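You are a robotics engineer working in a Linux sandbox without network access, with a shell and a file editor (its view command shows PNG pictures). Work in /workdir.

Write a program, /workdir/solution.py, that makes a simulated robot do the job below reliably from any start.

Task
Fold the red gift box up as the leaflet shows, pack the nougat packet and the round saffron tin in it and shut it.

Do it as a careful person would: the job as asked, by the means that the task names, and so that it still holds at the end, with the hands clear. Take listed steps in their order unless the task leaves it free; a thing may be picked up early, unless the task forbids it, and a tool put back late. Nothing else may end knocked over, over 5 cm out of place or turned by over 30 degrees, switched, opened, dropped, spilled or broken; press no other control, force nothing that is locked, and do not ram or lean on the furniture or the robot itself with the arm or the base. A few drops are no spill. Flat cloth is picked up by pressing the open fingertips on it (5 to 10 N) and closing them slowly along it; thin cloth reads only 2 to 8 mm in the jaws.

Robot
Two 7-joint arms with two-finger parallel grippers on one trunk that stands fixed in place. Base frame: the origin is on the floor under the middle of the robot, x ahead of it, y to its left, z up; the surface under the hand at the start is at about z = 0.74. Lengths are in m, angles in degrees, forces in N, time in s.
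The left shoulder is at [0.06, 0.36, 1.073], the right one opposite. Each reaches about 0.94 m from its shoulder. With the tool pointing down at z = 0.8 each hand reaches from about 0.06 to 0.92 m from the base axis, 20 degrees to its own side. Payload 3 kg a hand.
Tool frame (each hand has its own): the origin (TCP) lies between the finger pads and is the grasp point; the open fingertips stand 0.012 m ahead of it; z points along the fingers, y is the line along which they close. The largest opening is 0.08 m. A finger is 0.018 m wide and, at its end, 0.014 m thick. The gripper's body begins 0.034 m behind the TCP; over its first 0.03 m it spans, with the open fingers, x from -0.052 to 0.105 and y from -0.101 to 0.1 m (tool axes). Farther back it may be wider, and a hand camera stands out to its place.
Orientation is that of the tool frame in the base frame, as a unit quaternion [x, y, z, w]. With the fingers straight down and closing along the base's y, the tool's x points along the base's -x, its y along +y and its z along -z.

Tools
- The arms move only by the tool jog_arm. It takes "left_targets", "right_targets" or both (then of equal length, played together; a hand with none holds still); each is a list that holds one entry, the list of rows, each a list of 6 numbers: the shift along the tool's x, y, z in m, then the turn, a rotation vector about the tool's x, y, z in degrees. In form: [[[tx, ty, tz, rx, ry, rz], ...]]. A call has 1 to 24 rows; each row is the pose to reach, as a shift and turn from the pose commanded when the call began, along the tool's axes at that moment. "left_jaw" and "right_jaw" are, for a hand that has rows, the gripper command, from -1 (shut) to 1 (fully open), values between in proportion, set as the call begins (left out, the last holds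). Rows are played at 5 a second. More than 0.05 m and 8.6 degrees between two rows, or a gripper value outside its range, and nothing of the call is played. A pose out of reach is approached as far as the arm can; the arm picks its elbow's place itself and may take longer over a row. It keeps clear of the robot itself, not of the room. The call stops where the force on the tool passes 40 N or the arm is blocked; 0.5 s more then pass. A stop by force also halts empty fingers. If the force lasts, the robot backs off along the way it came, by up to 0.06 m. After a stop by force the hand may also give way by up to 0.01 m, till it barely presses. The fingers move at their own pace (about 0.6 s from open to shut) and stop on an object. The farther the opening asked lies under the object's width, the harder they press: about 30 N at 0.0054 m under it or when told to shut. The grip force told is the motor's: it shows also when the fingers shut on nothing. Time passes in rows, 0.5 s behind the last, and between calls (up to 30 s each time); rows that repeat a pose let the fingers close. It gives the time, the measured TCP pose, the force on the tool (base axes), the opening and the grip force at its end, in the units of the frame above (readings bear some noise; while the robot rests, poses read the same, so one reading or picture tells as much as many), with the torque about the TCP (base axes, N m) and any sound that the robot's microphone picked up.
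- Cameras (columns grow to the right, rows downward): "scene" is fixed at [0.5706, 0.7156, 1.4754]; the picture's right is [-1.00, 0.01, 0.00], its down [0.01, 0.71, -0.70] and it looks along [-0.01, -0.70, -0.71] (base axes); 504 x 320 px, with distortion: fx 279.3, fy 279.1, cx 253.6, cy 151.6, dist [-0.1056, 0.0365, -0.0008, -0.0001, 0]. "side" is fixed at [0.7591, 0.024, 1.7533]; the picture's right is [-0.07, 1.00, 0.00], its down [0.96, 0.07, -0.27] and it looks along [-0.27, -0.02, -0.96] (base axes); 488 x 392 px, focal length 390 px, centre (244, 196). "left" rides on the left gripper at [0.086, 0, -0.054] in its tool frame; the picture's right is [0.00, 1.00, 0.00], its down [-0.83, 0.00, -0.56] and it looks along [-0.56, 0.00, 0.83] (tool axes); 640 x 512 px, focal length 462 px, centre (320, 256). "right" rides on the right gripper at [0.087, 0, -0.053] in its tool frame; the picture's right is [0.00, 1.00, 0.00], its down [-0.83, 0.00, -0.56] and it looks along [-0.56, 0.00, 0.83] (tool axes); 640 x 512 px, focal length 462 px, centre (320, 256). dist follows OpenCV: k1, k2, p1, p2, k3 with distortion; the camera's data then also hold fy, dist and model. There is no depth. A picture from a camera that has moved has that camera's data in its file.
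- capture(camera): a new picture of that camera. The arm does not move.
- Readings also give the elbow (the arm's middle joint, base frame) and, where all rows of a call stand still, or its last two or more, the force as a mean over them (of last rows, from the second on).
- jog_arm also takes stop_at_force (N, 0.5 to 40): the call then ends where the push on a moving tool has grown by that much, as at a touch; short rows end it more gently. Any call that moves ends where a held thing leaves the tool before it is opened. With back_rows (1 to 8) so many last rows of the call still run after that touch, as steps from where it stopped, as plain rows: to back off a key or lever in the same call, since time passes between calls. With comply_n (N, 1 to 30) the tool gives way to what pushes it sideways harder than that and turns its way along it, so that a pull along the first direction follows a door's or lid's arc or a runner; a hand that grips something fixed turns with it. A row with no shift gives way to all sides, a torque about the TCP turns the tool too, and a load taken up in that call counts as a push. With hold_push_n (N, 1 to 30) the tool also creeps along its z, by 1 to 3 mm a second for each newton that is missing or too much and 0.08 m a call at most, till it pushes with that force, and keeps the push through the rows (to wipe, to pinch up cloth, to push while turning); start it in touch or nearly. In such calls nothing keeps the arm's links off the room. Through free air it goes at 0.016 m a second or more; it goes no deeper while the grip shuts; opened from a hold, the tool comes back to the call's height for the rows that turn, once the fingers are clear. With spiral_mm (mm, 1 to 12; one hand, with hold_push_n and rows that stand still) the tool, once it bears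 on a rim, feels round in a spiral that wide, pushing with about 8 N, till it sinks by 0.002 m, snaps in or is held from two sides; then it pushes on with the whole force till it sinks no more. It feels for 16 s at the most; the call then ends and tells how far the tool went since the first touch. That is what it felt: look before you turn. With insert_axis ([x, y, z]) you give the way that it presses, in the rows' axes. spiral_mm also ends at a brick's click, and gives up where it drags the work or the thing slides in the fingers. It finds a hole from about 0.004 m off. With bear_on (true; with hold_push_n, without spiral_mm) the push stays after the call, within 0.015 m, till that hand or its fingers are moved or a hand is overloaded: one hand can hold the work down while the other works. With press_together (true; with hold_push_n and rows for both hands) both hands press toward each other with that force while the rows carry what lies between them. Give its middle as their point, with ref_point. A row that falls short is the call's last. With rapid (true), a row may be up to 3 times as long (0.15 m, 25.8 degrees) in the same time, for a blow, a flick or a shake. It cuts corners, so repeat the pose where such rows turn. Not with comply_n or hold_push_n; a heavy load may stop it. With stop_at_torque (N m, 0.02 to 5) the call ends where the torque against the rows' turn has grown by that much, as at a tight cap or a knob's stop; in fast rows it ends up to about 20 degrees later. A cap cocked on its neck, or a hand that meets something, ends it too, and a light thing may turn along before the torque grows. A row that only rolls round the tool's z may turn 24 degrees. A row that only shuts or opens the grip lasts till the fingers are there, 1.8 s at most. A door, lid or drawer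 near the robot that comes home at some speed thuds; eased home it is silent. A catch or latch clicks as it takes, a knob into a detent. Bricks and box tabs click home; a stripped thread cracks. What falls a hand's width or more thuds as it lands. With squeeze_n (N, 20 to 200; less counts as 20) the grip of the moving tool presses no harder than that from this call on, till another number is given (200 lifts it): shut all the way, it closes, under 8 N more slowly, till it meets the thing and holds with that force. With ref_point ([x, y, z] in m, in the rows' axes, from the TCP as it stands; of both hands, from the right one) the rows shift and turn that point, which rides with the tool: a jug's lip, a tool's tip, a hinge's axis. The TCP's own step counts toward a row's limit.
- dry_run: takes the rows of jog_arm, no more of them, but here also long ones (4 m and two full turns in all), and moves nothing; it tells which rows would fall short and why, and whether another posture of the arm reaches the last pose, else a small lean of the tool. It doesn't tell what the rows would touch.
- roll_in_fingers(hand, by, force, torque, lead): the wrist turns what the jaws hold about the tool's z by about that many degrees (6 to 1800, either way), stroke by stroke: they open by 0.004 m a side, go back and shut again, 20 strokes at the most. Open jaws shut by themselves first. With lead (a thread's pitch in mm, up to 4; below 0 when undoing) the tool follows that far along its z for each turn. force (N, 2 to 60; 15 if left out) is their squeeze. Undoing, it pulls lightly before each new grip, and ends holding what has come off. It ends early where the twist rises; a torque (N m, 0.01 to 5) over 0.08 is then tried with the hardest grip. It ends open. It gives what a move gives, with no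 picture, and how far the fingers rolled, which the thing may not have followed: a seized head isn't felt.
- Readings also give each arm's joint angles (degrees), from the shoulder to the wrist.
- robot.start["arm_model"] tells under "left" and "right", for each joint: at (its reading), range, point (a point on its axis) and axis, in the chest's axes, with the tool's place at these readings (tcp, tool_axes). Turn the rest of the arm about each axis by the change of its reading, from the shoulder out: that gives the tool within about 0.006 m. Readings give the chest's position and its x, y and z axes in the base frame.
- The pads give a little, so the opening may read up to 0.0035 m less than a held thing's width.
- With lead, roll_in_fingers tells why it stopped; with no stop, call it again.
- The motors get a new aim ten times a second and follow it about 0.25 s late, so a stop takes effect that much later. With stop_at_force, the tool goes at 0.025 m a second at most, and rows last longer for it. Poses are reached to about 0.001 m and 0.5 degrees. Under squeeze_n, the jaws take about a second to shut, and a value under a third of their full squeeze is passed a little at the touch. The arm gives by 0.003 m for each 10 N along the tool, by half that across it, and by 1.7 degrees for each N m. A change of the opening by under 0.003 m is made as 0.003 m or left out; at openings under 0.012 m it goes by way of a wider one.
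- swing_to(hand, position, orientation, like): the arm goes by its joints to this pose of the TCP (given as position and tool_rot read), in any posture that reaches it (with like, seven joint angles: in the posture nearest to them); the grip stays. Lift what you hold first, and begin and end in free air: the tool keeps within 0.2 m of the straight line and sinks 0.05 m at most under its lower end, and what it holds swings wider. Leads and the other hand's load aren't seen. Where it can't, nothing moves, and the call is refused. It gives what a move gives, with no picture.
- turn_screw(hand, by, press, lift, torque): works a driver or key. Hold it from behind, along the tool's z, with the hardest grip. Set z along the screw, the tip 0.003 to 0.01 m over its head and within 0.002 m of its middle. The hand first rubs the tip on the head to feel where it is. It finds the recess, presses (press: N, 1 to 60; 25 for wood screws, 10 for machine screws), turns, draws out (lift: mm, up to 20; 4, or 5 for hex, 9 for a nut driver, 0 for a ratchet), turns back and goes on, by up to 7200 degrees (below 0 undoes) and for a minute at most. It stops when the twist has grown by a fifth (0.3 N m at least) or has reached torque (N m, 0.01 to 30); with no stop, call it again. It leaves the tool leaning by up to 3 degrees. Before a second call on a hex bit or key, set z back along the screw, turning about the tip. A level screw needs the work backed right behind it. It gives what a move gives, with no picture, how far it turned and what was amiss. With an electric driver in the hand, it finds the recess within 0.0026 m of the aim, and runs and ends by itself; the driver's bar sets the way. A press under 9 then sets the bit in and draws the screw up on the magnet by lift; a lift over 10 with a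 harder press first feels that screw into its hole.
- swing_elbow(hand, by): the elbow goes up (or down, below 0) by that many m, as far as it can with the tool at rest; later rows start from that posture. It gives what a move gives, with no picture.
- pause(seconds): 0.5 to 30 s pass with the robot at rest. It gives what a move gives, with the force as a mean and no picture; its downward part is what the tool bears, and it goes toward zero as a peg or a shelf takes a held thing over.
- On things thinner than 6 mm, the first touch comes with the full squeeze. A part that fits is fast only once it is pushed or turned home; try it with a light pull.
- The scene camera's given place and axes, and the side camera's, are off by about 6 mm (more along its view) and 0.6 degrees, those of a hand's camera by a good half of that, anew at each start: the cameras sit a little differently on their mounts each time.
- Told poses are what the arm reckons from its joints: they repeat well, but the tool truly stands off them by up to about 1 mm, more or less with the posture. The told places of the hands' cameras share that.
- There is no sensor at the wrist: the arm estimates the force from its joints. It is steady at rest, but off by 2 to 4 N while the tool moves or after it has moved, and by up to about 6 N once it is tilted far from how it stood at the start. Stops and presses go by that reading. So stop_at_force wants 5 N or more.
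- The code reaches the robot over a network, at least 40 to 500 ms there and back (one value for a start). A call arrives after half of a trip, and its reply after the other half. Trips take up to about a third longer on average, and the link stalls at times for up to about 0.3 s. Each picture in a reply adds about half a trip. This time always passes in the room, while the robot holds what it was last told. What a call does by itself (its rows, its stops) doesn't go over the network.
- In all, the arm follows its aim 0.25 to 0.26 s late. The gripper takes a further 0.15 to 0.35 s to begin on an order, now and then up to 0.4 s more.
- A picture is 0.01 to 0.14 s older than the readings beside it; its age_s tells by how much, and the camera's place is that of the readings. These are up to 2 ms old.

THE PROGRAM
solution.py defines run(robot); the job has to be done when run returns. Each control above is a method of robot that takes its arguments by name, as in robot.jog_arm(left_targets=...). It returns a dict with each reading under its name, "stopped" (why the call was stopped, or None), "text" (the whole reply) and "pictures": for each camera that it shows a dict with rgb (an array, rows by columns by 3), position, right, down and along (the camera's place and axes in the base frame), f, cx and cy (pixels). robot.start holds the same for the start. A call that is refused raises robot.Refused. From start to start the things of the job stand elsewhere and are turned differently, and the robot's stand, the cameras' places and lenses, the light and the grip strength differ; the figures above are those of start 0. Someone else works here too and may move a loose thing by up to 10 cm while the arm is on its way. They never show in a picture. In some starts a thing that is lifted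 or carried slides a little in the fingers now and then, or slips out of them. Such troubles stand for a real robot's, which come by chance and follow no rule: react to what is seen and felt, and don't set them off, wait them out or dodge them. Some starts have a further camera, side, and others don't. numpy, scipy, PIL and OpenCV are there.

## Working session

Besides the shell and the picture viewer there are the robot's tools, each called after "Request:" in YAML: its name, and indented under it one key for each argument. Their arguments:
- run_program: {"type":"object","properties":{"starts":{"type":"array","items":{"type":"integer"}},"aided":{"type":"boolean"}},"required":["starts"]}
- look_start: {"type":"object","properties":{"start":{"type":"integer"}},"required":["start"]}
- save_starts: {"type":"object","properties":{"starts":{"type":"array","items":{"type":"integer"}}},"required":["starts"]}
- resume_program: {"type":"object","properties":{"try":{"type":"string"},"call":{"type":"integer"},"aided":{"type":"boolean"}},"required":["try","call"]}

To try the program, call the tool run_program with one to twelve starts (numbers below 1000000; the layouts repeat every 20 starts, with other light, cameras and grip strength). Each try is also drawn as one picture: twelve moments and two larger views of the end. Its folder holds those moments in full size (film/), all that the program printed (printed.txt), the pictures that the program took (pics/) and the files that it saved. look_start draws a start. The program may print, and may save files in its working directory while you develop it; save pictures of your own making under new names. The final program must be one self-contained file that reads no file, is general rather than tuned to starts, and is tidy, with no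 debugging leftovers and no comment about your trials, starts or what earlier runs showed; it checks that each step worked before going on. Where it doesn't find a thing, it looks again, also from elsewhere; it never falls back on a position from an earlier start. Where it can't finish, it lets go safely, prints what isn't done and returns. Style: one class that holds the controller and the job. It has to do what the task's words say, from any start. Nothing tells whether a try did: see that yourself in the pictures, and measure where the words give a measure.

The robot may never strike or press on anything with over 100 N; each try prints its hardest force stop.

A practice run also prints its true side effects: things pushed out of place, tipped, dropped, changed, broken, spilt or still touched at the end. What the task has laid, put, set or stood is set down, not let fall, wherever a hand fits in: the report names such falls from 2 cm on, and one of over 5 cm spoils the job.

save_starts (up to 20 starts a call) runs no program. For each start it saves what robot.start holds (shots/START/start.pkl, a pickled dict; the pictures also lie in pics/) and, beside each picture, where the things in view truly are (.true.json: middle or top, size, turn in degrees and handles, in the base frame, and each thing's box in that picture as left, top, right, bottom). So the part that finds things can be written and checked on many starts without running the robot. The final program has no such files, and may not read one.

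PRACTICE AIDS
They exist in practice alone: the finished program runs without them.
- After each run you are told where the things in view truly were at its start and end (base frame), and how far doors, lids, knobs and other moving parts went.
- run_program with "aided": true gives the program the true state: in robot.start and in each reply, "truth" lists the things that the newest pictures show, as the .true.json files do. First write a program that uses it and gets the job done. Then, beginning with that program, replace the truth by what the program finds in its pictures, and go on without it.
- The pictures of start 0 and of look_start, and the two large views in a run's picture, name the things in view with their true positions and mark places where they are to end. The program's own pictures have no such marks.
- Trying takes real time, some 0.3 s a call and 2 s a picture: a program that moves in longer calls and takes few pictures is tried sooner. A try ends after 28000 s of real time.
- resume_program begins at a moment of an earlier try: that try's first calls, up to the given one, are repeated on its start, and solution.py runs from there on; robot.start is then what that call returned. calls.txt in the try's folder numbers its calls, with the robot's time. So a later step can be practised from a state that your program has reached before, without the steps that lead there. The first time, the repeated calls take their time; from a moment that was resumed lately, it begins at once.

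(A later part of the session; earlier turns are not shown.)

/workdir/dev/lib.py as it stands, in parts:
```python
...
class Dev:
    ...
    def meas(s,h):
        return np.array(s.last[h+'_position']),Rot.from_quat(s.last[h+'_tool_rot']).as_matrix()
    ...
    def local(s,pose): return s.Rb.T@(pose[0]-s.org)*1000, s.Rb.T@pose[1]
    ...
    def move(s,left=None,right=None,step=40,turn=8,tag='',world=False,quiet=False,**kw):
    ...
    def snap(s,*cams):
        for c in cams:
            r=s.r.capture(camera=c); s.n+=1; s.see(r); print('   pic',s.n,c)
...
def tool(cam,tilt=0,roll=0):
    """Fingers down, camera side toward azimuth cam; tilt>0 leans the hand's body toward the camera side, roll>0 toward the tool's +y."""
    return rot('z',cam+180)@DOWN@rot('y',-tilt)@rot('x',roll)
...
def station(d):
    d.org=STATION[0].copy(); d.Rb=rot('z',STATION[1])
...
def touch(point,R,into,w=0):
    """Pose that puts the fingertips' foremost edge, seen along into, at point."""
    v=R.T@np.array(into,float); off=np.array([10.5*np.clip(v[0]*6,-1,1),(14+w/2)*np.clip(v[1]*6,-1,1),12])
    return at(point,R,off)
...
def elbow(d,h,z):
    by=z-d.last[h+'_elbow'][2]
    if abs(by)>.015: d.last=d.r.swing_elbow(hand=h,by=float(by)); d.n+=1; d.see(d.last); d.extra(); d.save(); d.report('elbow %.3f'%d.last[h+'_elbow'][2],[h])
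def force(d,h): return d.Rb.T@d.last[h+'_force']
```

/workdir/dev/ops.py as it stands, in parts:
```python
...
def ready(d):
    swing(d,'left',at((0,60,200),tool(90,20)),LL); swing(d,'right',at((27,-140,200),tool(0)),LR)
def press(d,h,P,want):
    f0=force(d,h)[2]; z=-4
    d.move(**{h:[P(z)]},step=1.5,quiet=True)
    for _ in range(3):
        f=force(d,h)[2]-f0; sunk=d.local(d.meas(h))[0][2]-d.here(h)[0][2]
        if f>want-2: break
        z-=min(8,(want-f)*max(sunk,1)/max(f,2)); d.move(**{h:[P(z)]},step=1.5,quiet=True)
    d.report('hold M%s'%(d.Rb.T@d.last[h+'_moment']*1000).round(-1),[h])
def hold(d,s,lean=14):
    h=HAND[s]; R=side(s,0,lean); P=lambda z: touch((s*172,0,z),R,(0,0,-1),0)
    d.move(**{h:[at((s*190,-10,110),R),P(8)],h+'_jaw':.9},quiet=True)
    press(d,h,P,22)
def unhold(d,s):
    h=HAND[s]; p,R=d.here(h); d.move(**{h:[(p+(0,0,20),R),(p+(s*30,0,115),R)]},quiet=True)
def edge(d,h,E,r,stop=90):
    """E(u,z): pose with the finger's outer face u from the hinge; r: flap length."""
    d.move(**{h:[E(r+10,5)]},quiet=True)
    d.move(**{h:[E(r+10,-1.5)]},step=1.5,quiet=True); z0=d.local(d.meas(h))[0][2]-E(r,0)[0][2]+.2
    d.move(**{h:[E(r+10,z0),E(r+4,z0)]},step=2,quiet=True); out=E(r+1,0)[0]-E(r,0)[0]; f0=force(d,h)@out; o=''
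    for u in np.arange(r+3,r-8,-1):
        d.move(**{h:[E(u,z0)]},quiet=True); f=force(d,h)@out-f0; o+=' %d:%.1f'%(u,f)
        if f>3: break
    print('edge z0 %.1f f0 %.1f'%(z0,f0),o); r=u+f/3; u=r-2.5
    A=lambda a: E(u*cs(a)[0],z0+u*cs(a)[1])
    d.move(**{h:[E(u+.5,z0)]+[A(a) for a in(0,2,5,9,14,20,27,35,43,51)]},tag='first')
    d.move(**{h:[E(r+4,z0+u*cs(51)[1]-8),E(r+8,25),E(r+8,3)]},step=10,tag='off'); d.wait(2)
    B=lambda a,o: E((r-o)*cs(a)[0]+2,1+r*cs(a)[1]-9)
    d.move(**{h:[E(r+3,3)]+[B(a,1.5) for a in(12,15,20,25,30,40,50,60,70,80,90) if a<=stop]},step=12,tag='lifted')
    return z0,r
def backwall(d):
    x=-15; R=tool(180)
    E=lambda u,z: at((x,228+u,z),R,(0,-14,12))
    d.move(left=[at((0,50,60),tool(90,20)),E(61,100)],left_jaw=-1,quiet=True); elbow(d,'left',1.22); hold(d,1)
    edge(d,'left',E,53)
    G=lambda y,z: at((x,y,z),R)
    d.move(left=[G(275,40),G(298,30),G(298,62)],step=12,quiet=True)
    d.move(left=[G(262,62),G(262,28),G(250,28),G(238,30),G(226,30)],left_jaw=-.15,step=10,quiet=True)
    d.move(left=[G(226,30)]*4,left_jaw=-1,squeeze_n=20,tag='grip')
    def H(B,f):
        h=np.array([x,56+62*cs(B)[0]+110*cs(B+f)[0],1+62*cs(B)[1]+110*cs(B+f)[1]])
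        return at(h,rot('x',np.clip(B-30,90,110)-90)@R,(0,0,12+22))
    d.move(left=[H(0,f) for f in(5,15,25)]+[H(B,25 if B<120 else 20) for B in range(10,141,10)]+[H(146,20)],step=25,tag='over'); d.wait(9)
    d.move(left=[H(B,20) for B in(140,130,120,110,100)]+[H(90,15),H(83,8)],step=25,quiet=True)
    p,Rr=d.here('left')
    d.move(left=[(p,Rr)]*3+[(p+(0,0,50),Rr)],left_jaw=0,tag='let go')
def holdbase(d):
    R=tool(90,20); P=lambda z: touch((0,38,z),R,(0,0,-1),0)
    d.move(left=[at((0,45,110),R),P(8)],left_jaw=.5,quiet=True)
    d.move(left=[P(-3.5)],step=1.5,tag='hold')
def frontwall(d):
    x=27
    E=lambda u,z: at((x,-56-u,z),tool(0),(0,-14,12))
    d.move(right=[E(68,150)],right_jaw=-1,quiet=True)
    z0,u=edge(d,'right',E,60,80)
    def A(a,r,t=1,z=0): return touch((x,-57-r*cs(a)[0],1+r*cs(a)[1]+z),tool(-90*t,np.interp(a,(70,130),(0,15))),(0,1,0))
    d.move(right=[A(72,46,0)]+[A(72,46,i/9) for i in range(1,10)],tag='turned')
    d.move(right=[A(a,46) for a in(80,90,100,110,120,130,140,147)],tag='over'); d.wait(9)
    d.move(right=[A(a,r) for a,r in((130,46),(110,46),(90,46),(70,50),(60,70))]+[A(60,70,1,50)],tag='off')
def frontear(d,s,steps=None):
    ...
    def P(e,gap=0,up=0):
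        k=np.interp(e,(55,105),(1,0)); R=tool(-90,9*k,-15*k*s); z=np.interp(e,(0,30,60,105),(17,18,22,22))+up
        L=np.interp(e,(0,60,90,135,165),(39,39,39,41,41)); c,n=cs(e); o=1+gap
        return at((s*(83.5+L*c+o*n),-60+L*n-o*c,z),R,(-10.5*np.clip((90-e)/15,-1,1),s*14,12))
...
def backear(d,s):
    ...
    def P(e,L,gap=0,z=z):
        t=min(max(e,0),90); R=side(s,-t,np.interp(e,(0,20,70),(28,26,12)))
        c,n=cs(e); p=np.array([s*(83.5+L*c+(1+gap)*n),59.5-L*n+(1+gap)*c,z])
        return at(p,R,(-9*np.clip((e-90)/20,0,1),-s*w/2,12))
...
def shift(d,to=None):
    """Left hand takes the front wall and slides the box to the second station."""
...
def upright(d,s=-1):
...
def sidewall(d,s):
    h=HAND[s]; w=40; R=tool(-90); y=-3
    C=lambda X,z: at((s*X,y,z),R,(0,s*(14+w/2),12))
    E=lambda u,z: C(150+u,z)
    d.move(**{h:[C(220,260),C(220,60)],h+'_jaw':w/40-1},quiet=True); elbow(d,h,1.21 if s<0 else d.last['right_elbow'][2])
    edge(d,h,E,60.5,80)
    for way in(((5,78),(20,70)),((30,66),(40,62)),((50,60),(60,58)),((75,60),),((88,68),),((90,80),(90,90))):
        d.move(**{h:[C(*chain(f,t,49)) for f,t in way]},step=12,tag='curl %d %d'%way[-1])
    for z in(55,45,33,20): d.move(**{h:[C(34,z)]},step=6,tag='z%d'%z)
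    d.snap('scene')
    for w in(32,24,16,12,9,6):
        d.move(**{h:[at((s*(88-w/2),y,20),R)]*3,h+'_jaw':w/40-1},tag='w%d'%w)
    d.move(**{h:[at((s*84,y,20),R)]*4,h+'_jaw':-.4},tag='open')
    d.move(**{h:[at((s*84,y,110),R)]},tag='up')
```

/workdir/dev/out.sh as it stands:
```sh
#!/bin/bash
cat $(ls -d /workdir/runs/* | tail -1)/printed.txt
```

```bash
cd /workdir; head -9 runs/033_start13/printed.txt | cut -c1-130; grep -h -A2 "^edge" runs/03[1-9]*/printed.txt | cut -c1-130 | head -40; sed -n '12,24p' runs/049_start13/calls.txt
```

```text
state restored
edge z0 0.2 f0 -0.5  63:0.4 62:0.8 61:3.5
#8 48s first | r p[  27 -109   60] e[ 0.1 -1.1  1.3] F[ 1 -4  3] w0.0
      box [1. 1. 1.] yaw+0 tilt0 F=50 
#9 51s off | r p[  27 -141   14] e[-0.  -0.4 -0.5] F[ 1  0 -1] w0.0
      box [1. 1. 1.] yaw+0 tilt0 F=21 
#10 54s pause
#11 57s lifted | r p[ 28 -85  66] e[ 0.6 -2.2  0.5] F[  2 -10   3] w0.0
      box [1. 2. 1.] yaw+0 tilt0 F=75 
edge z0 0.3 f0 -0.4  63:0.4 62:0.8 61:1.7 60:4.3
#14 49s clings | r p[  27 -130   22] e[ 0.1 -1.1 -0.8] F[ 1 -2 -1] w0.0
      box [1. 1. 1.] yaw-1 tilt0 F=8 
--
edge z0 2.1 f0 0.8  56:0.2 55:-0.3 54:-0.5 53:-0.4 52:-0.8 51:-1.0 50:-0.4 49:-0.2 48:1.6 47:2.1 46:2.0
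#37 93s clings | l p[-15 287  21] e[-0.3  0.  -0.6] F[ 0  1 -1] w0.0
#38 96s lifted | l p[-16 242  60] e[-0.7 -0.4 -0.4] F[ 1  0 -1] w0.0
--
edge z0 0.3 f0 -0.5  63:0.4 62:0.8 61:2.8
#8 47s clings | r p[  27 -130   23] e[-0.2 -0.3  0.3] F[ 0 -1 -2] w0.0
      box [1. 1. 1.] yaw+0 tilt0 F=9 
--
edge z0 0.8 f0 4.2  56:1.2 55:2.8
#22 82s clings | l p[-16 298  23] e[-1.4  2.3  0.3] F[-1  6 -2] w0.0
      box [2. 1. 1.] yaw+0 tilt0 B=1 lid=2 
--
edge z0 0.2 f0 -0.5  63:0.4 62:0.8 61:3.5
#8 48s first | r p[  27 -109   60] e[ 0.1 -1.1  1.3] F[ 1 -4  3] w0.0
      box [1. 1. 1.] yaw+0 tilt0 F=50 
--
edge z0 0.6 f0 4.4  56:1.0 55:2.0 54:2.4 53:3.5
#26 92s first | l p[-17 278  55] e[-1.7  3.   2. ] F[-4  8  3] w0.0
      box [ 3. -1.  1.] yaw+1 tilt0 F=72 tuck=48 
12 32.2 s jog_arm
13 34.8 s jog_arm
14 36.2 s jog_arm
15 38.0 s jog_arm
16 40.0 s jog_arm
17 41.9 s jog_arm
18 43.0 s jog_arm
19 44.2 s jog_arm
20 45.3 s jog_arm
21 48.5 s jog_arm
22 51.1 s jog_arm
23 54.0 s pause
24 57.2 s jog_arm
```

```bash
cd /workdir; python - <<'E'
s=open('dev/ops.py').read()
a=s.index('def edge'); b=s.index('def backwall')
s=s[:a]+'''def edge(d,h,R,hinge,out,r,stop=90,w=0,lean=0):
    """Lifts a flat flap by its edge. hinge: point on the crease; out: direction toward the edge; r: flap length."""
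    out=np.array(out,float); ax=np.cross((0,0,1),out); sg=-np.sign(R[:,1]@out)
    def E(u,z,up=0,lean=0):
        return at(np.r_[hinge,0]+out*u+(0,0,z),Rot.from_rotvec(ax*(lean-1.5),degrees=True).as_matrix()@R,(0,sg*(w/2+14+.26*up),12-up))
    d.move(**{h:[E(r+12,5)]},quiet=True)
    d.move(**{h:[E(r+12,-1.5)]},step=1.5,quiet=True); z0=d.local(d.meas(h))[0][2]-E(r,0)[0][2]+.2
    d.move(**{h:[E(r+12,z0),E(r+6,z0)]},step=2,quiet=True); f0=force(d,h)@out; o=''
    for u in np.arange(r+5,r-8,-1):
        d.move(**{h:[E(u,z0)]},quiet=True); f=force(d,h)@out-f0; o+=' %d:%.1f'%(u,f)
        if f>3: break
    print('edge z0 %.1f f0 %.1f'%(z0,f0),o); r=u+f/3; u=r-2.5
    A=lambda a: E(u*cs(a)[0],z0+u*cs(a)[1])
    d.move(**{h:[E(u+.5,z0)]+[A(a) for a in(0,2,5,9,14,19)]},tag='first')
    d.move(**{h:[E(r+6,z0+u*cs(19)[1]),E(r+8,z0+4),E(r+7,z0+.5)]},step=8,tag='off')
    up=6; B=lambda a: E((u+np.interp(a,(25,50),(0,1)))*cs(a)[0],1.5+u*cs(a)[1],up,lean*np.clip((a-25)/40,0,1))
    a0=np.degrees(np.arcsin((z0+up-1)/u))
    d.move(**{h:[E(r+2,z0+.5),B(a0)]},step=2,tag='bite')
    d.move(**{h:[B(a) for a in(9,13,19,26,33,40,50,60,70,80,90) if a<=stop]},step=12,tag='lifted')
    return z0,r
'''+s[b:]
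s=s.replace("edge(d,'left',E,53)","edge(d,'left',R,(x,228),(0,1,0),53)")
s=s.replace("""d.move(left=[(p,Rr)]*3+[(p+(0,0,50),Rr)],left_jaw=0,tag='let go')""","""d.move(left=[(p,Rr)]*3+[(p+(0,0,65),Rr),at((-30,-70,255),R)],left_jaw=0,tag='let go')""")
s=s.replace("R=tool(90,20); P=lambda z: touch((0,38,z),R,(0,0,-1),0)","R=tool(90,24); P=lambda z: touch((0,49,z),R,(0,0,-1),0)")
s=s.replace("z0,u=edge(d,'right',E,60,80)","z0,u=edge(d,'right',tool(0),(x,-56),(0,-1,0),60,70,lean=12)")
s=s.replace("tool(-90*t,np.interp(a,(70,130),(0,15))),(0,1,0))","rot('x',np.interp(a,(70,130),(10,15)))@tool(-90*t),(0,1,0))")
s=s.replace("edge(d,h,E,60.5,80)","edge(d,h,R,(s*150,y),(s,0,0),60.5,80,w)")
open('dev/ops.py','w').write(s)
E
cat > solution.py <<'E'
import sys; sys.path.insert(0,'/workdir')
from dev.ops import *
def run(robot):
    d=Dev(robot); station(d); ready(d); d.snap('side'); holdbase(d); frontwall(d); backwall(d); elbow(d,'left',1.21)
    shift(d); d.snap('side')
E
python - <<'E'
import sys; sys.path.insert(0,'/workdir')
from dev.lib import *
out=np.array([0,-1.,0]); ax=np.cross((0,0,1),out); print(Rot.from_rotvec(ax*12,degrees=True).as_matrix()@(0,0,1), tool(0)[:,1])
E
```

```text
[ 0.  -0.2  1. ] [-0. -1.  0.]
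```

Request:
resume_program:
  try: "026_start13"
  call: 8
  aided: true

```text
start 13: the program ran to its end; ended at 170 s after 56 calls; force stops 0; side effects: gift box right inner is still touched; picture: runs/050_start13/film.png
truly, at the start (base frame, m): red gift box middle [0.472, 0.203, 0.741], turned -7.0 degrees; nougat packet middle [0.494, -0.176, 0.759], turned 118.0 degrees; red gift box inside top [0.473, 0.207, 0.742], turned -7.0 degrees; round saffron tin middle [0.576, -0.125, 0.758], turned 130.0 degrees; gift board middle [0.532, -0.152, 0.744], turned 122.0 degrees; red gift box back wall middle [0.483, 0.29, 0.741], turned to -0.0 degrees (shut 90.0, open 0.0); red gift box lid middle [0.494, 0.375, 0.741], turned to 0.0 degrees (shut 90.0, open 0.0); red gift box right back ear middle [0.59, 0.274, 0.741], turned to 0.0 degrees (shut 90.0, open 0.0); red gift box left back ear middle [0.376, 0.302, 0.741], turned to 0.0 degrees (shut 90.0, open 0.0); red gift box right lid wing middle [0.595, 0.363, 0.741], turned to 0.0 degrees (shut 90.0, open 0.0); red gift box right outer wall middle [0.588, 0.188, 0.741], turned to -0.0 degrees (shut 90.0, open 0.0); red gift box left lid wing middle [0.395, 0.389, 0.741], turned to 0.0 degrees (shut 90.0, open 0.0); red gift box right front ear middle [0.568, 0.105, 0.741], turned to -0.0 degrees (shut 90.0, open 0.0); red gift box left outer wall middle [0.356, 0.218, 0.741], turned to -0.0 degrees (shut 90.0, open 0.0); red gift box right wall top middle [0.621, 0.184, 0.741], turned to 0.0 degrees (shut 90.0, open 0.0); red gift box tuck flap middle [0.505, 0.457, 0.741], turned to -0.0 degrees (shut 90.0, open 0.0)
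truly, at the end (base frame, m): red gift box middle [0.507, 0.304, 0.741], turned -75.0 degrees; nougat packet middle [0.494, -0.176, 0.759], turned 118.0 degrees; red gift box inside top [0.511, 0.305, 0.742], turned -75.0 degrees; round saffron tin middle [0.576, -0.125, 0.758], turned 130.0 degrees; red gift box right inner wall middle [0.556, 0.128, 0.741], turned to 0.3 degrees (shut 90.0, open 0.0); red gift box right wall top middle [0.547, 0.159, 0.741], turned to -0.3 degrees (shut 90.0, open 0.0); red gift box right outer wall middle [0.538, 0.192, 0.741], turned to 0.0 degrees (shut 90.0, open 0.0); red gift box lid middle [0.598, 0.329, 0.851], turned to 6.3 degrees (shut 90.0, open 0.0); red gift box right back ear middle [0.601, 0.218, 0.768], turned to -1.2 degrees (shut 90.0, open 0.0); red gift box back wall middle [0.573, 0.322, 0.77], turned to 67.8 degrees (shut 90.0, open 0.0); red gift box front wall middle [0.424, 0.281, 0.741], turned to 0.0 degrees (shut 90.0, open 0.0); red gift box right front ear middle [0.454, 0.177, 0.741], turned to 0.6 degrees (shut 90.0, open 0.0); red gift box right lid wing middle [0.624, 0.232, 0.853], turned to 3.0 degrees (shut 90.0, open 0.0); red gift box left lid wing middle [0.572, 0.427, 0.852], turned to 0.0 degrees (shut 90.0, open 0.0); red gift box tuck flap middle [0.623, 0.336, 0.93], turned to -5.8 degrees (shut 90.0, open 0.0); red gift box left back ear middle [0.544, 0.427, 0.768], turned to -1.3 degrees (shut 90.0, open 0.0)
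truly, parts that move: red gift box back wall turns from 90 (shut) to 0 (open) degrees: -0 at the start, -0.1 to 146.4 on the way, 67.8 at the end; red gift box lid turns from 90 (shut) to 0 (open) degrees: 0 at the start, 0 to 22 on the way, 6.3 at the end; red gift box right back ear turns from 90 (shut) to 0 (open) degrees: 0 at the start, -12.1 to 0.1 on the way, -1.2 at the end; red gift box left back ear turns from 90 (shut) to 0 (open) degrees: 0 at the start, -1.3 to 0 on the way, -1.3 at the end; red gift box right lid wing turns from 90 (shut) to 0 (open) degrees: 0 at the start, -1.8 to 3 on the way, 3 at the end; red gift box right outer wall turns from 90 (shut) to 0 (open) degrees: -0 at the start, -3.6 to 0.1 on the way, 0 at the end; red gift box left lid wing turns from 90 (shut) to 0 (open) degrees: 0 at the start, 0 to 0 on the way, 0 at the end; red gift box right front ear turns from 90 (shut) to 0 (open) degrees: -0 at the start, -0 to 0.6 on the way, 0.6 at the end
 | r p[  27 -127   30] e[ 0.4 -2.4 -1.3] F[ 1 -7 -2] w0.0
      box [2. 1. 2.] yaw+0 tilt1 F=12 B=1 
#17 53s off | r p[  27 -138   13] e[-0.1  0.1 -0.4] F[1 0 0] w0.0
      box [2. 1. 1.] yaw+0 tilt0 RFe=1 
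#18 55s bite | r p[  26 -130   14] e[-0.6 -0.   0.8] F[ 1 -2 -2] w0.0
#19 58s lifted | r p[ 27 -92  60] e[ 0.   0.5 -0. ] F[1 0 0] w0.0
#20 63s turned | r p[ 27 -83  55] e[-0.5  0.7  0.3] F[ 0 -2 -2] w0.0
#21 66s over | r p[ 27 -31  35] e[ 0.5  0.3 -0.2] F[ 2 -1 -1] w0.0
#22 76s pause
#23 78s off | r p[  28 -105  122] e[ 0.8 -0.3 -0. ] F[ 0 -1 -1] w0.0
#25 83s elbow 1.220 | l p[-15 303 112] e[ 0.1 -0.1  0.1] F[-1  1 -1] w0.0
#28 92s hold M[-220.  140. -110.] | r p[165   1  15] e[ 0.4  0.6 12.4] F[-1 -9 21] w76.0
      box [1. 2. 1.] yaw+0 tilt0 RFe=1 
edge z0 0.5 f0 0.4  58:0.6 57:3.1
#34 103s first | l p[-17 297  31] e[-1.9  2.8 -0.2] F[-1  8 -1] w0.0
      box [2. 1. 1.] yaw+0 tilt0 B=1 lid=4 tuck=2 RFe=1 
#35 105s off | l p[-15 307  13] e[-0.3  0.6 -0.1] F[1 1 0] w0.0
      box [2. 1. 1.] yaw+0 tilt0 tuck=1 RFe=1 
#36 107s bite | l p[-15 299  13] e[-0.3  0.7 -0. ] F[ 1  1 -1] w0.0
#37 110s lifted | l p[-16 243  64] e[-0.6  0.1  0.1] F[2 4 1] w0.0
      box [2. 0. 1.] yaw+0 tilt0 tuck=88 RFe=1 
#40 120s grip | l p[-15 227  42] e[-0.1  1.3  0.4] F[-1  4  1] w2.0
      box [2. 0. 1.] yaw+0 tilt0 lid=5 tuck=85 RFe=1 
#42 128s over | l p[ -14 -111   94] e[ 0.6  2.4 -0.2] F[3 6 0] w2.0
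      box [2. 0. 2.] yaw+0 tilt1 B=144 lid=22 tuck=-54 LFe=1 RFe=1 RBe=-4 Ro=-3 Rt=1 Ri=1 
#43 138s pause
      box [2. 0. 2.] yaw+0 tilt1 B=146 lid=18 tuck=-53 LFe=1 RFe=1 RBe=-12 Ro=-4 Rt=1 Ri=2 
#45 145s let go | l p[-30 -70 267] e[-0.5 -0.3 -0.1] F[3 1 1] w40.0
      box [2. 2. 1.] yaw+0 tilt0 B=85 lid=6 tuck=-6 RFe=1 RBe=-1 Rw=3 
#46 147s elbow 1.223 | l p[-30 -69 267] e[-0.2  0.6 -0.3] F[3 1 1] w40.0
#49 154s grip | l p[-30 -57  52] e[0.1 0.4 0. ] F[1 1 0] w0.0
      box [2. 2. 1.] yaw+0 tilt0 B=85 lid=6 LFe=1 RFe=1 RBe=-1 Rw=3 
#51 160s shifted | l p[-31 -57  52] e[-0.7  0.4 -0.6] F[1 0 0] w0.0 | r p[195   0 118] e[ 0.1 -0.1  0. ] F[ 2  0 -2] w75.7
      box [-33. -46.   2.] yaw+10 tilt1 B=68 lid=6 LFe=1 RFe=1 LBe=-1 RBe=-1 Rw=3 
#54 167s hold M[-340. -160.  -20.] | r p[164   1  15] e[-0.5  0.7 10.7] F[ 5 -5 20] w76.0
      box [-33. -45.   1.] yaw+10 tilt0 B=68 lid=6 LFe=1 RFe=1 LBe=-1 RBe=-1 Rw=3 
#55 169s let go | l p[-30 -60 112] e[-0.2  0.4  0.1] F[ 0  0 -1] w40.0
      box [-33. -45.   1.] yaw+10 tilt0 B=68 lid=6 tuck=-6 RFe=1 LBe=-1 RBe=-1 Rw=3 
   pic 56 side
```

```bash
cd /workdir; dev/out.sh | cut -c1-130 | head -14; sed -n '9,27p' runs/050_start13/calls.txt | tr '\n' ';'
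```

```text
state restored
#1 27s swing | l p[  0  64 211] e[ 0.3 -0.3  0.1] F[ 1  1 -1] w0.0
      box [0. 0. 1.] yaw-1 tilt0 
#2 29s swing | r p[  27 -140  212] e[-0.1 -0.  -0.2] F[1 0 0] w0.0
   pic 3 side
#5 35s hold | l p[ 0 44 17] e[-0.2 -0.4  5. ] F[-2 -1 13] w59.7
edge z0 0.1 f0 -0.6  65:0.7 64:0.4 63:0.8 62:0.3 61:1.5 60:3.3
#16 51s first | r p[  27 -127   30] e[ 0.4 -2.4 -1.3] F[ 1 -7 -2] w0.0
      box [2. 1. 2.] yaw+0 tilt1 F=12 B=1 
#17 53s off | r p[  27 -138   13] e[-0.1  0.1 -0.4] F[1 0 0] w0.0
      box [2. 1. 1.] yaw+0 tilt0 RFe=1 
#18 55s bite | r p[  26 -130   14] e[-0.6 -0.   0.8] F[ 1 -2 -2] w0.0
#19 58s lifted | r p[ 27 -92  60] e[ 0.   0.5 -0. ] F[1 0 0] w0.0
#20 63s turned | r p[ 27 -83  55] e[-0.5  0.7  0.3] F[ 0 -2 -2] w0.0
9 27.4 s swing_to;10 29.2 s swing_to;11 29.7 s capture;12 32.2 s jog_arm;13 34.8 s jog_arm;14 36.2 s jog_arm;15 38.0 s jog_arm;16 40.0 s jog_arm;17 41.9 s jog_arm;18 43.0 s jog_arm;19 44.2 s jog_arm;20 45.3 s jog_arm;21 46.5 s jog_arm;22 47.8 s jog_arm;23 49.0 s jog_arm;24 51.3 s jog_arm;25 53.3 s jog_arm;26 55.4 s jog_arm;27 58.1 s jog_arm;
```

```bash
cd /workdir; python - <<'E'
s=open('dev/ops.py').read()
s=s.replace("touch((0,49,z),R,(0,0,-1),0)","touch((0,44,z),R,(0,0,-1),0)").replace("d.move(left=[P(-3.5)],step=1.5,tag='hold')","press(d,'left',P,21)")
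open('dev/ops.py','w').write(s)
E
cat > solution.py <<'E'
import sys; sys.path.insert(0,'/workdir')
from dev.ops import *
def run(robot):
    d=Dev(robot); holdbase(d); h='right'; R=tool(0); hinge=(27,-56); out=np.array([0,-1.,0]); ax=np.cross((0,0,1),out); sg=-np.sign(R[:,1]@out)
    def trial(name,od,roll,w=0,inner=False,dz=.2,angles=((2,5),(9,),(14,),(19,))):
        def E(u,z):
            return at(np.r_[hinge,0]+out*u+(0,0,z),Rot.from_rotvec(ax*roll,degrees=True).as_matrix()@R,(0,-sg*w/2 if inner else sg*(w/2+14),12))
        r=60; lo=14*np.sin(np.radians(max(roll,0))) if inner else (28+w)*np.sin(np.radians(max(roll,0)))
        d.move(right=[E(r+12,20),E(r+12,6+lo)],right_jaw=w/40-1,quiet=True)
        d.move(right=[E(r+12,lo-1.5)],step=1.5,quiet=True); z0=d.local(d.meas(h))[0][2]-E(r,0)[0][2]+dz
        d.move(right=[E(r+12,z0),E(r+6,z0)],step=2,quiet=True); f0=force(d,h)@out; o=''
        for u in np.arange(r+4,r-8,-1):
            d.move(right=[E(u,z0)],quiet=True); f=force(d,h)@out-f0; o+=' %d:%.1f'%(u,f)
            if f>3: break
        r=u+f/3; u=r-od; print(name,'z0 %.1f'%z0,o); o='   '
        d.move(right=[E(u+.5,z0),E(u,z0)],quiet=True)
        for a in angles:
            d.move(right=[E(u*cs(b)[0],z0+u*cs(b)[1]) for b in a],quiet=True)
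            F=d.now['red gift box front wall']['now']; b=d.now['red gift box']; zt=d.local(d.meas(h))[0][2]-E(r,0)[0][2]
            ze=1000*(d.now['red gift box front wall']['centre'][2]-.74)+30*cs(F-b['tilt'])[1]
            o+='| a%d F%.1f tilt%.1f tip%.1f edge%.1f f%.1f '%(a[-1],F,b['tilt'],zt,ze,force(d,h)@out-f0)
        print(o); d.move(right=[E(r+8,25)],quiet=True)
    trial('outer od1.5',1.5,-1.5); trial('outer od2.5',2.5,-1.5); trial('outer od4',4,-1.5); trial('outer od2.5 roll0',2.5,0); trial('outer od2.5 roll2',2.5,2)
    trial('outer od2.5 fast',2.5,0,angles=((2,5,9,14,19),)); trial('inner od2.5',2.5,3,50,True); trial('inner od1.5',1.5,2.5,70,True)
E
```

```text
(no output)
```

Request:
resume_program:
  try: "050_start13"
  call: 11
  aided: true

```text
start 13: the program ran to its end; ended at 185 s after 113 calls; force stops 0; side effects: gift box is still touched; picture: runs/051_start13/film.png
truly, at the start (base frame, m): red gift box middle [0.472, 0.203, 0.741], turned -7.0 degrees; nougat packet middle [0.494, -0.176, 0.759], turned 118.0 degrees; red gift box inside top [0.473, 0.207, 0.742], turned -7.0 degrees; round saffron tin middle [0.576, -0.125, 0.758], turned 130.0 degrees; gift board middle [0.532, -0.152, 0.744], turned 122.0 degrees; red gift box back wall middle [0.483, 0.29, 0.741], turned to -0.0 degrees (shut 90.0, open 0.0); red gift box lid middle [0.494, 0.375, 0.741], turned to 0.0 degrees (shut 90.0, open 0.0); red gift box right back ear middle [0.59, 0.274, 0.741], turned to 0.0 degrees (shut 90.0, open 0.0); red gift box left back ear middle [0.376, 0.302, 0.741], turned to 0.0 degrees (shut 90.0, open 0.0); red gift box right lid wing middle [0.595, 0.363, 0.741], turned to 0.0 degrees (shut 90.0, open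 0.0); red gift box right outer wall middle [0.588, 0.188, 0.741], turned to -0.0 degrees (shut 90.0, open 0.0); red gift box left lid wing middle [0.395, 0.389, 0.741], turned to 0.0 degrees (shut 90.0, open 0.0); red gift box right front ear middle [0.568, 0.105, 0.741], turned to -0.0 degrees (shut 90.0, open 0.0); red gift box left outer wall middle [0.356, 0.218, 0.741], turned to -0.0 degrees (shut 90.0, open 0.0); red gift box right wall top middle [0.621, 0.184, 0.741], turned to 0.0 degrees (shut 90.0, open 0.0); red gift box tuck flap middle [0.505, 0.457, 0.741], turned to -0.0 degrees (shut 90.0, open 0.0)
truly, at the end (base frame, m): red gift box middle [0.462, 0.24, 0.741], turned -35.0 degrees; nougat packet middle [0.494, -0.176, 0.759], turned 118.0 degrees; red gift box inside top [0.465, 0.244, 0.742], turned -35.0 degrees; round saffron tin middle [0.576, -0.125, 0.758], turned 130.0 degrees; red gift box front wall middle [0.413, 0.17, 0.745], turned to 8.3 degrees (shut 90.0, open 0.0); red gift box back wall middle [0.513, 0.311, 0.741], turned to 0.0 degrees (shut 90.0, open 0.0); red gift box right front ear middle [0.502, 0.108, 0.745], turned to -0.0 degrees (shut 90.0, open 0.0); red gift box left back ear middle [0.423, 0.373, 0.741], turned to 0.0 degrees (shut 90.0, open 0.0); red gift box right back ear middle [0.6, 0.248, 0.741], turned to 0.0 degrees (shut 90.0, open 0.0); red gift box left outer wall middle [0.367, 0.308, 0.741], turned to 0.0 degrees (shut 90.0, open 0.0); red gift box right outer wall middle [0.558, 0.173, 0.741], turned to 0.0 degrees (shut 90.0, open 0.0); red gift box lid middle [0.562, 0.382, 0.741], turned to -0.0 degrees (shut 90.0, open 0.0); red gift box left front ear middle [0.325, 0.233, 0.745], turned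 to -0.0 degrees (shut 90.0, open 0.0); red gift box left wall top middle [0.34, 0.327, 0.741], turned to 0.0 degrees (shut 90.0, open 0.0); red gift box right wall top middle [0.585, 0.154, 0.741], turned to 0.0 degrees (shut 90.0, open 0.0); red gift box left lid wing middle [0.48, 0.441, 0.741], turned to 0.0 degrees (shut 90.0, open 0.0)
truly, parts that move: red gift box back wall turns from 90 (shut) to 0 (open) degrees: -0 at the start, -0 to -0 on the way, 0 at the end; red gift box lid turns from 90 (shut) to 0 (open) degrees: 0 at the start, 0 to 0 on the way, -0 at the end; red gift box right back ear turns from 90 (shut) to 0 (open) degrees: 0 at the start, 0 to 0 on the way, 0 at the end; red gift box left back ear turns from 90 (shut) to 0 (open) degrees: 0 at the start, 0 to 0 on the way, 0 at the end; red gift box right lid wing turns from 90 (shut) to 0 (open) degrees: 0 at the start, 0 to 0 on the way, 0 at the end; red gift box right outer wall turns from 90 (shut) to 0 (open) degrees: -0 at the start, -0 to -0 on the way, 0 at the end; red gift box left lid wing turns from 90 (shut) to 0 (open) degrees: 0 at the start, 0 to 0 on the way, 0 at the end; red gift box right front ear turns from 90 (shut) to 0 (open) degrees: -0 at the start, -0 to -0 on the way, -0 at the end
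state restored
#3 36s hold M[ 40. 390. -60.] | l p[ 0 40 16] e[0.1 0.6 8.5] F[-2  0 20] w59.7
      box [0. 0. 1.] yaw-1 tilt0 
outer od1.5 z0 0.1  64:0.1 63:-0.1 62:-0.1 61:1.5 60:5.5
   | a5 F4.6 tilt0.0 tip5.2 edge5.4 f2.0 | a9 F7.7 tilt0.0 tip8.6 edge9.0 f2.8 | a14 F12.2 tilt0.0 tip13.5 edge13.3 f2.8 | a19 F17.7 tilt0.0 tip19.3 edge19.1 f3.1 
outer od2.5 z0 0.1  64:0.0 63:0.0 62:-0.1 61:1.5 60:3.6
   | a5 F5.9 tilt0.0 tip4.4 edge7.1 f6.7 | a9 F9.8 tilt0.0 tip8.7 edge11.1 f4.2 | a14 F14.1 tilt0.0 tip13.1 edge15.3 f5.3 | a19 F19.2 tilt0.0 tip18.3 edge20.9 f4.6 
outer od4 z0 0.0  64:0.2 63:0.3 62:-0.4 61:1.2 60:6.9
   | a5 F6.8 tilt0.0 tip3.9 edge8.6 f6.7 | a9 F10.6 tilt0.0 tip7.8 edge12.5 f5.1 | a14 F15.8 tilt0.0 tip13.3 edge17.2 f5.0 | a19 F20.0 tilt0.0 tip17.6 edge21.3 f5.1 
outer od2.5 roll0 z0 0.3  64:-0.0 63:-0.0 62:0.5 61:1.4 60:2.7 59:6.3
   | a5 F8.2 tilt0.0 tip4.5 edge9.3 f6.7 | a9 F12.1 tilt0.0 tip8.6 edge13.3 f5.1 | a14 F16.9 tilt0.0 tip13.4 edge18.7 f3.1 | a19 F22.0 tilt0.0 tip18.9 edge23.2 f3.6 
outer od2.5 roll2 z0 1.2  64:-1.1 63:-1.2 62:-1.5 61:-1.3 60:-0.1 59:3.7
   | a5 F10.1 tilt0.0 tip5.9 edge11.3 f4.6 | a9 F14.1 tilt0.0 tip10.0 edge15.3 f3.4 | a14 F18.7 tilt0.0 tip15.0 edge20.6 f3.0 | a19 F23.2 tilt0.0 tip19.6 edge24.8 f1.6 
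outer od2.5 fast z0 0.3  64:0.3 63:-0.2 62:-0.1 61:1.0 60:2.2 59:4.5
   | a19 F24.1 tilt0.0 tip19.0 edge26.2 f3.3 
inner od2.5 z0 0.6  64:0.5 63:0.2 62:1.1 61:0.9 60:3.2
   | a5 F10.0 tilt0.0 tip4.5 edge11.2 f6.0 | a9 F14.3 tilt0.0 tip8.9 edge16.4 f3.9 | a14 F19.2 tilt0.0 tip14.0 edge20.9 f3.7 | a19 F24.0 tilt0.0 tip19.5 edge25.2 f2.5 
inner od1.5 z0 1.0  64:1.1 63:2.5 62:5.5
   | a5 F8.3 tilt0.0 tip4.2 edge9.3 f4.8 | a9 F8.3 tilt0.0 tip7.8 edge9.3 f5.2 | a14 F8.3 tilt0.0 tip11.5 edge9.3 f7.5 | a19 F8.3 tilt0.0 tip15.6 edge9.3 f9.4
```

```bash
cd /workdir; python - <<'E'
s=open('dev/ops.py').read()
s=s.replace("[A(a) for a in(0,2,5,9,14,19)]},tag='first')","[A(a) for a in(0,2,5,9,14,20,26,32)+(32,)*12]},tag='first')").replace("z0+u*cs(19)[1])","z0+u*cs(32)[1]-4)")
open('dev/ops.py','w').write(s)
E
cat > solution.py <<'E'
import sys; sys.path.insert(0,'/workdir')
from dev.ops import *
def run(robot):
    d=Dev(robot); frontwall(d); backwall(d); elbow(d,'left',1.21)
    shift(d); d.snap('side')
E
```

```text
(no output)
```

Request:
resume_program:
  try: "051_start13"
  call: 14
  aided: true

```text
start 13: the program ran to its end; ended at 181 s after 53 calls; force stops 0; side effects: gift box right inner is still touched; picture: runs/052_start13/film.png
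truly, at the start (base frame, m): red gift box middle [0.472, 0.203, 0.741], turned -7.0 degrees; nougat packet middle [0.494, -0.176, 0.759], turned 118.0 degrees; red gift box inside top [0.473, 0.207, 0.742], turned -7.0 degrees; round saffron tin middle [0.576, -0.125, 0.758], turned 130.0 degrees; gift board middle [0.532, -0.152, 0.744], turned 122.0 degrees; red gift box back wall middle [0.483, 0.29, 0.741], turned to -0.0 degrees (shut 90.0, open 0.0); red gift box lid middle [0.494, 0.375, 0.741], turned to 0.0 degrees (shut 90.0, open 0.0); red gift box right back ear middle [0.59, 0.274, 0.741], turned to 0.0 degrees (shut 90.0, open 0.0); red gift box left back ear middle [0.376, 0.302, 0.741], turned to 0.0 degrees (shut 90.0, open 0.0); red gift box right lid wing middle [0.595, 0.363, 0.741], turned to 0.0 degrees (shut 90.0, open 0.0); red gift box right outer wall middle [0.588, 0.188, 0.741], turned to -0.0 degrees (shut 90.0, open 0.0); red gift box left lid wing middle [0.395, 0.389, 0.741], turned to 0.0 degrees (shut 90.0, open 0.0); red gift box right front ear middle [0.568, 0.105, 0.741], turned to -0.0 degrees (shut 90.0, open 0.0); red gift box left outer wall middle [0.356, 0.218, 0.741], turned to -0.0 degrees (shut 90.0, open 0.0); red gift box right wall top middle [0.621, 0.184, 0.741], turned to 0.0 degrees (shut 90.0, open 0.0); red gift box tuck flap middle [0.505, 0.457, 0.741], turned to -0.0 degrees (shut 90.0, open 0.0)
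truly, at the end (base frame, m): red gift box middle [0.555, 0.274, 0.741], turned -85.0 degrees; nougat packet middle [0.494, -0.176, 0.759], turned 118.0 degrees; red gift box inside top [0.559, 0.274, 0.742], turned -85.0 degrees; round saffron tin middle [0.576, -0.125, 0.758], turned 130.0 degrees; red gift box right wall top middle [0.568, 0.124, 0.741], turned to -0.4 degrees (shut 90.0, open 0.0); red gift box right inner wall middle [0.571, 0.091, 0.741], turned to 0.4 degrees (shut 90.0, open 0.0); red gift box right outer wall middle [0.565, 0.157, 0.741], turned to -0.0 degrees (shut 90.0, open 0.0); red gift box right front ear middle [0.506, 0.161, 0.77], turned to -0.3 degrees (shut 90.0, open 0.0); red gift box right back ear middle [0.629, 0.172, 0.769], turned to -1.3 degrees (shut 90.0, open 0.0); red gift box front wall middle [0.497, 0.268, 0.772], turned to 86.1 degrees (shut 90.0, open 0.0); red gift box left front ear middle [0.487, 0.376, 0.77], turned to -0.3 degrees (shut 90.0, open 0.0); red gift box right lid wing middle [0.639, 0.18, 0.856], turned to 5.6 degrees (shut 90.0, open 0.0); red gift box lid middle [0.632, 0.281, 0.855], turned to 13.7 degrees (shut 90.0, open 0.0); red gift box left outer wall middle [0.544, 0.39, 0.741], turned to 0.0 degrees (shut 90.0, open 0.0); red gift box back wall middle [0.62, 0.279, 0.771], turned to 72.7 degrees (shut 90.0, open 0.0); red gift box left lid wing middle [0.624, 0.381, 0.856], turned to -1.0 degrees (shut 90.0, open 0.0)
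truly, parts that move: red gift box back wall turns from 90 (shut) to 0 (open) degrees: -0 at the start, -0 to 133.6 on the way, 72.7 at the end; red gift box lid turns from 90 (shut) to 0 (open) degrees: 0 at the start, 0 to 32.7 on the way, 13.7 at the end; red gift box right back ear turns from 90 (shut) to 0 (open) degrees: 0 at the start, -1.4 to 0.3 on the way, -1.3 at the end; red gift box left back ear turns from 90 (shut) to 0 (open) degrees: 0 at the start, -1.3 to 0 on the way, -1.3 at the end; red gift box right lid wing turns from 90 (shut) to 0 (open) degrees: 0 at the start, -4 to 5.6 on the way, 5.6 at the end; red gift box right outer wall turns from 90 (shut) to 0 (open) degrees: -0 at the start, -3.1 to 0.2 on the way, -0 at the end; red gift box left lid wing turns from 90 (shut) to 0 (open) degrees: 0 at the start, -1 to 0 on the way, -1 at the end; red gift box right front ear turns from 90 (shut) to 0 (open) degrees: -0 at the start, -14.4 to -0 on the way, -0.3 at the end
[1. 1. 1.] yaw+0 tilt0 F=11 
#14 61s bite | r p[  27 -130   12] e[-0.1 -0.8 -0.6] F[ 1 -1  0] w0.0
#15 64s lifted | r p[ 27 -93  60] e[-0.  -0.3  1. ] F[ 2 -3  0] w0.0
      box [1. 1. 1.] yaw+0 tilt0 F=69 
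#16 68s turned | r p[ 27 -84  55] e[-0.4 -0.6  0.7] F[ 1 -1 -1] w0.0
      box [1. 1. 1.] yaw+0 tilt0 F=72 
#17 71s over | r p[ 27 -33  37] e[ 0.1 -1.   1.8] F[ 3 -6  4] w0.0
      box [1. 1. 1.] yaw+0 tilt0 F=144 LFe=-9 RFe=-9 
#18 81s pause
      box [1. 1. 1.] yaw+0 tilt0 F=145 LFe=-14 RFe=-14 
#19 83s off | r p[  27 -105  122] e[ 0.1 -0.5  0.1] F[ 1 -2  0] w0.0
      box [1. 1. 1.] yaw+0 tilt0 F=86 
#21 88s elbow 1.221 | l p[-15 303 112] e[-0.1  0.   0.2] F[0 0 0] w0.0
#24 97s hold M[-70. -40. -80.] | r p[165   1  15] e[ 0.4  0.6 11.4] F[ -2 -10  22] w75.7
      box [1. 2. 1.] yaw+0 tilt0 F=86 
edge z0 0.6 f0 2.0  58:0.6 57:1.8 56:3.3
#31 112s first | l p[-17 290  42] e[-2.2  2.4  0.3] F[-3  6  1] w0.0
      box [2. 0. 1.] yaw+0 tilt0 F=86 tuck=29 
#32 114s off | l p[-15 306  13] e[-0.5 -0.1 -0.2] F[ 2 -1 -1] w0.0
      box [2. 1. 1.] yaw+0 tilt0 F=86 tuck=10 
#33 116s bite | l p[-15 298  14] e[-0.   0.3  0.7] F[ 2  0 -1] w0.0
      box [2. 1. 1.] yaw+0 tilt0 F=86 tuck=11 
#34 119s lifted | l p[-16 243  63] e[-0.7 -0.2  0.4] F[-1  2  0] w0.0
      box [2. 0. 1.] yaw+0 tilt0 F=86 lid=1 tuck=88 
#37 129s grip | l p[-16 227  42] e[-0.9  1.3  0.3] F[0 4 1] w2.0
      box [2. 0. 1.] yaw+0 tilt0 F=86 lid=5 tuck=85 
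#39 138s over | l p[ -14 -112   99] e[0.7 1.5 4.8] F[ 1 10 18] w5.2
      box [ 1. -2.  1.] yaw+1 tilt0 F=90 B=134 lid=32 tuck=-42 RBe=-1 Rt=-1 Ri=1 Lw=-1 Rw=-3 
#40 148s pause
      box [ 1. -2.  1.] yaw+1 tilt0 F=88 B=133 lid=33 tuck=-42 RBe=-1 Rt=-1 Ri=1 Lw=-1 Rw=-3 
#42 155s let go | l p[-30 -69 267] e[-0.2  0.9  0.3] F[ 0  1 -1] w40.0
      box [ 1. -0.  1.] yaw+0 tilt0 F=84 B=74 lid=14 tuck=-3 RBe=-1 Lw=-1 Rw=6 
#43 157s elbow 1.223 | l p[-30 -69 267] e[-0.1  0.6  0.4] F[ 0  1 -1] w40.0
#46 165s grip | l p[-30 -56  53] e[0.4 0.8 0.7] F[1 1 4] w2.0
      box [ 1. -0.  1.] yaw+0 tilt0 F=90 B=74 LBe=-1 RBe=-1 Rw=6 
#48 171s shifted | l p[-30 -57  53] e[0.  0.1 0.4] F[1 0 0] w2.0 | r p[195   0 119] e[ 0.3 -0.1  0.3] F[ 3  2 -2] w75.7
      box [ 2. -1.  1.] yaw+0 tilt0 F=90 B=73 LBe=-1 RBe=-1 Rw=6 
#51 178s hold M[-260.    0.  130.] | r p[165   0  15] e[-0.1 -0.1 11. ] F[ 7 -8 21] w76.0
#52 180s let go | l p[-30 -60 113] e[-0.1 -0.3  0.5] F[ 0  2 -3] w40.0
      box [ 1. -0.  1.] yaw+0 tilt0 F=86 B=73 lid=14 RBe=-1 Lw=-1 Rw=6 
   pic 53 side
```

```bash
cd /workdir; python - <<'E'
s=open('dev/ops.py').read()
s=s.replace("[H(B,25 if B<120 else 20) for B in range(10,141,10)]+[H(146,20)]","[H(B,25 if B<120 else 20) for B in range(10,131,10)]+[H(138,18),H(143,15)]").replace("[H(B,20) for B in(140,130,120,110,100)]","[H(B,18) for B in(135,125,115,105,98)]")
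open('dev/ops.py','w').write(s)
E
cat > solution.py <<'E'
import sys; sys.path.insert(0,'/workdir')
from dev.ops import *
def run(robot):
    d=Dev(robot); backwall(d); elbow(d,'left',1.21)
    shift(d); d.snap('side'); b=d.truth['red gift box']; d.org[:2]=b['centre'][:2]
    elbow(d,'left',1.21); frontear(d,-1); elbow(d,'left',1.21); backear(d,-1); unhold(d,1); elbow(d,'left',1.21); hold(d,-1); elbow(d,'right',1.25); frontear(d,1); backear(d,1); d.snap('scene'); 
    unhold(d,-1); hold(d,1); elbow(d,'left',1.21); upright(d); d.snap('scene','side')
E
```

```text
(no output)
```

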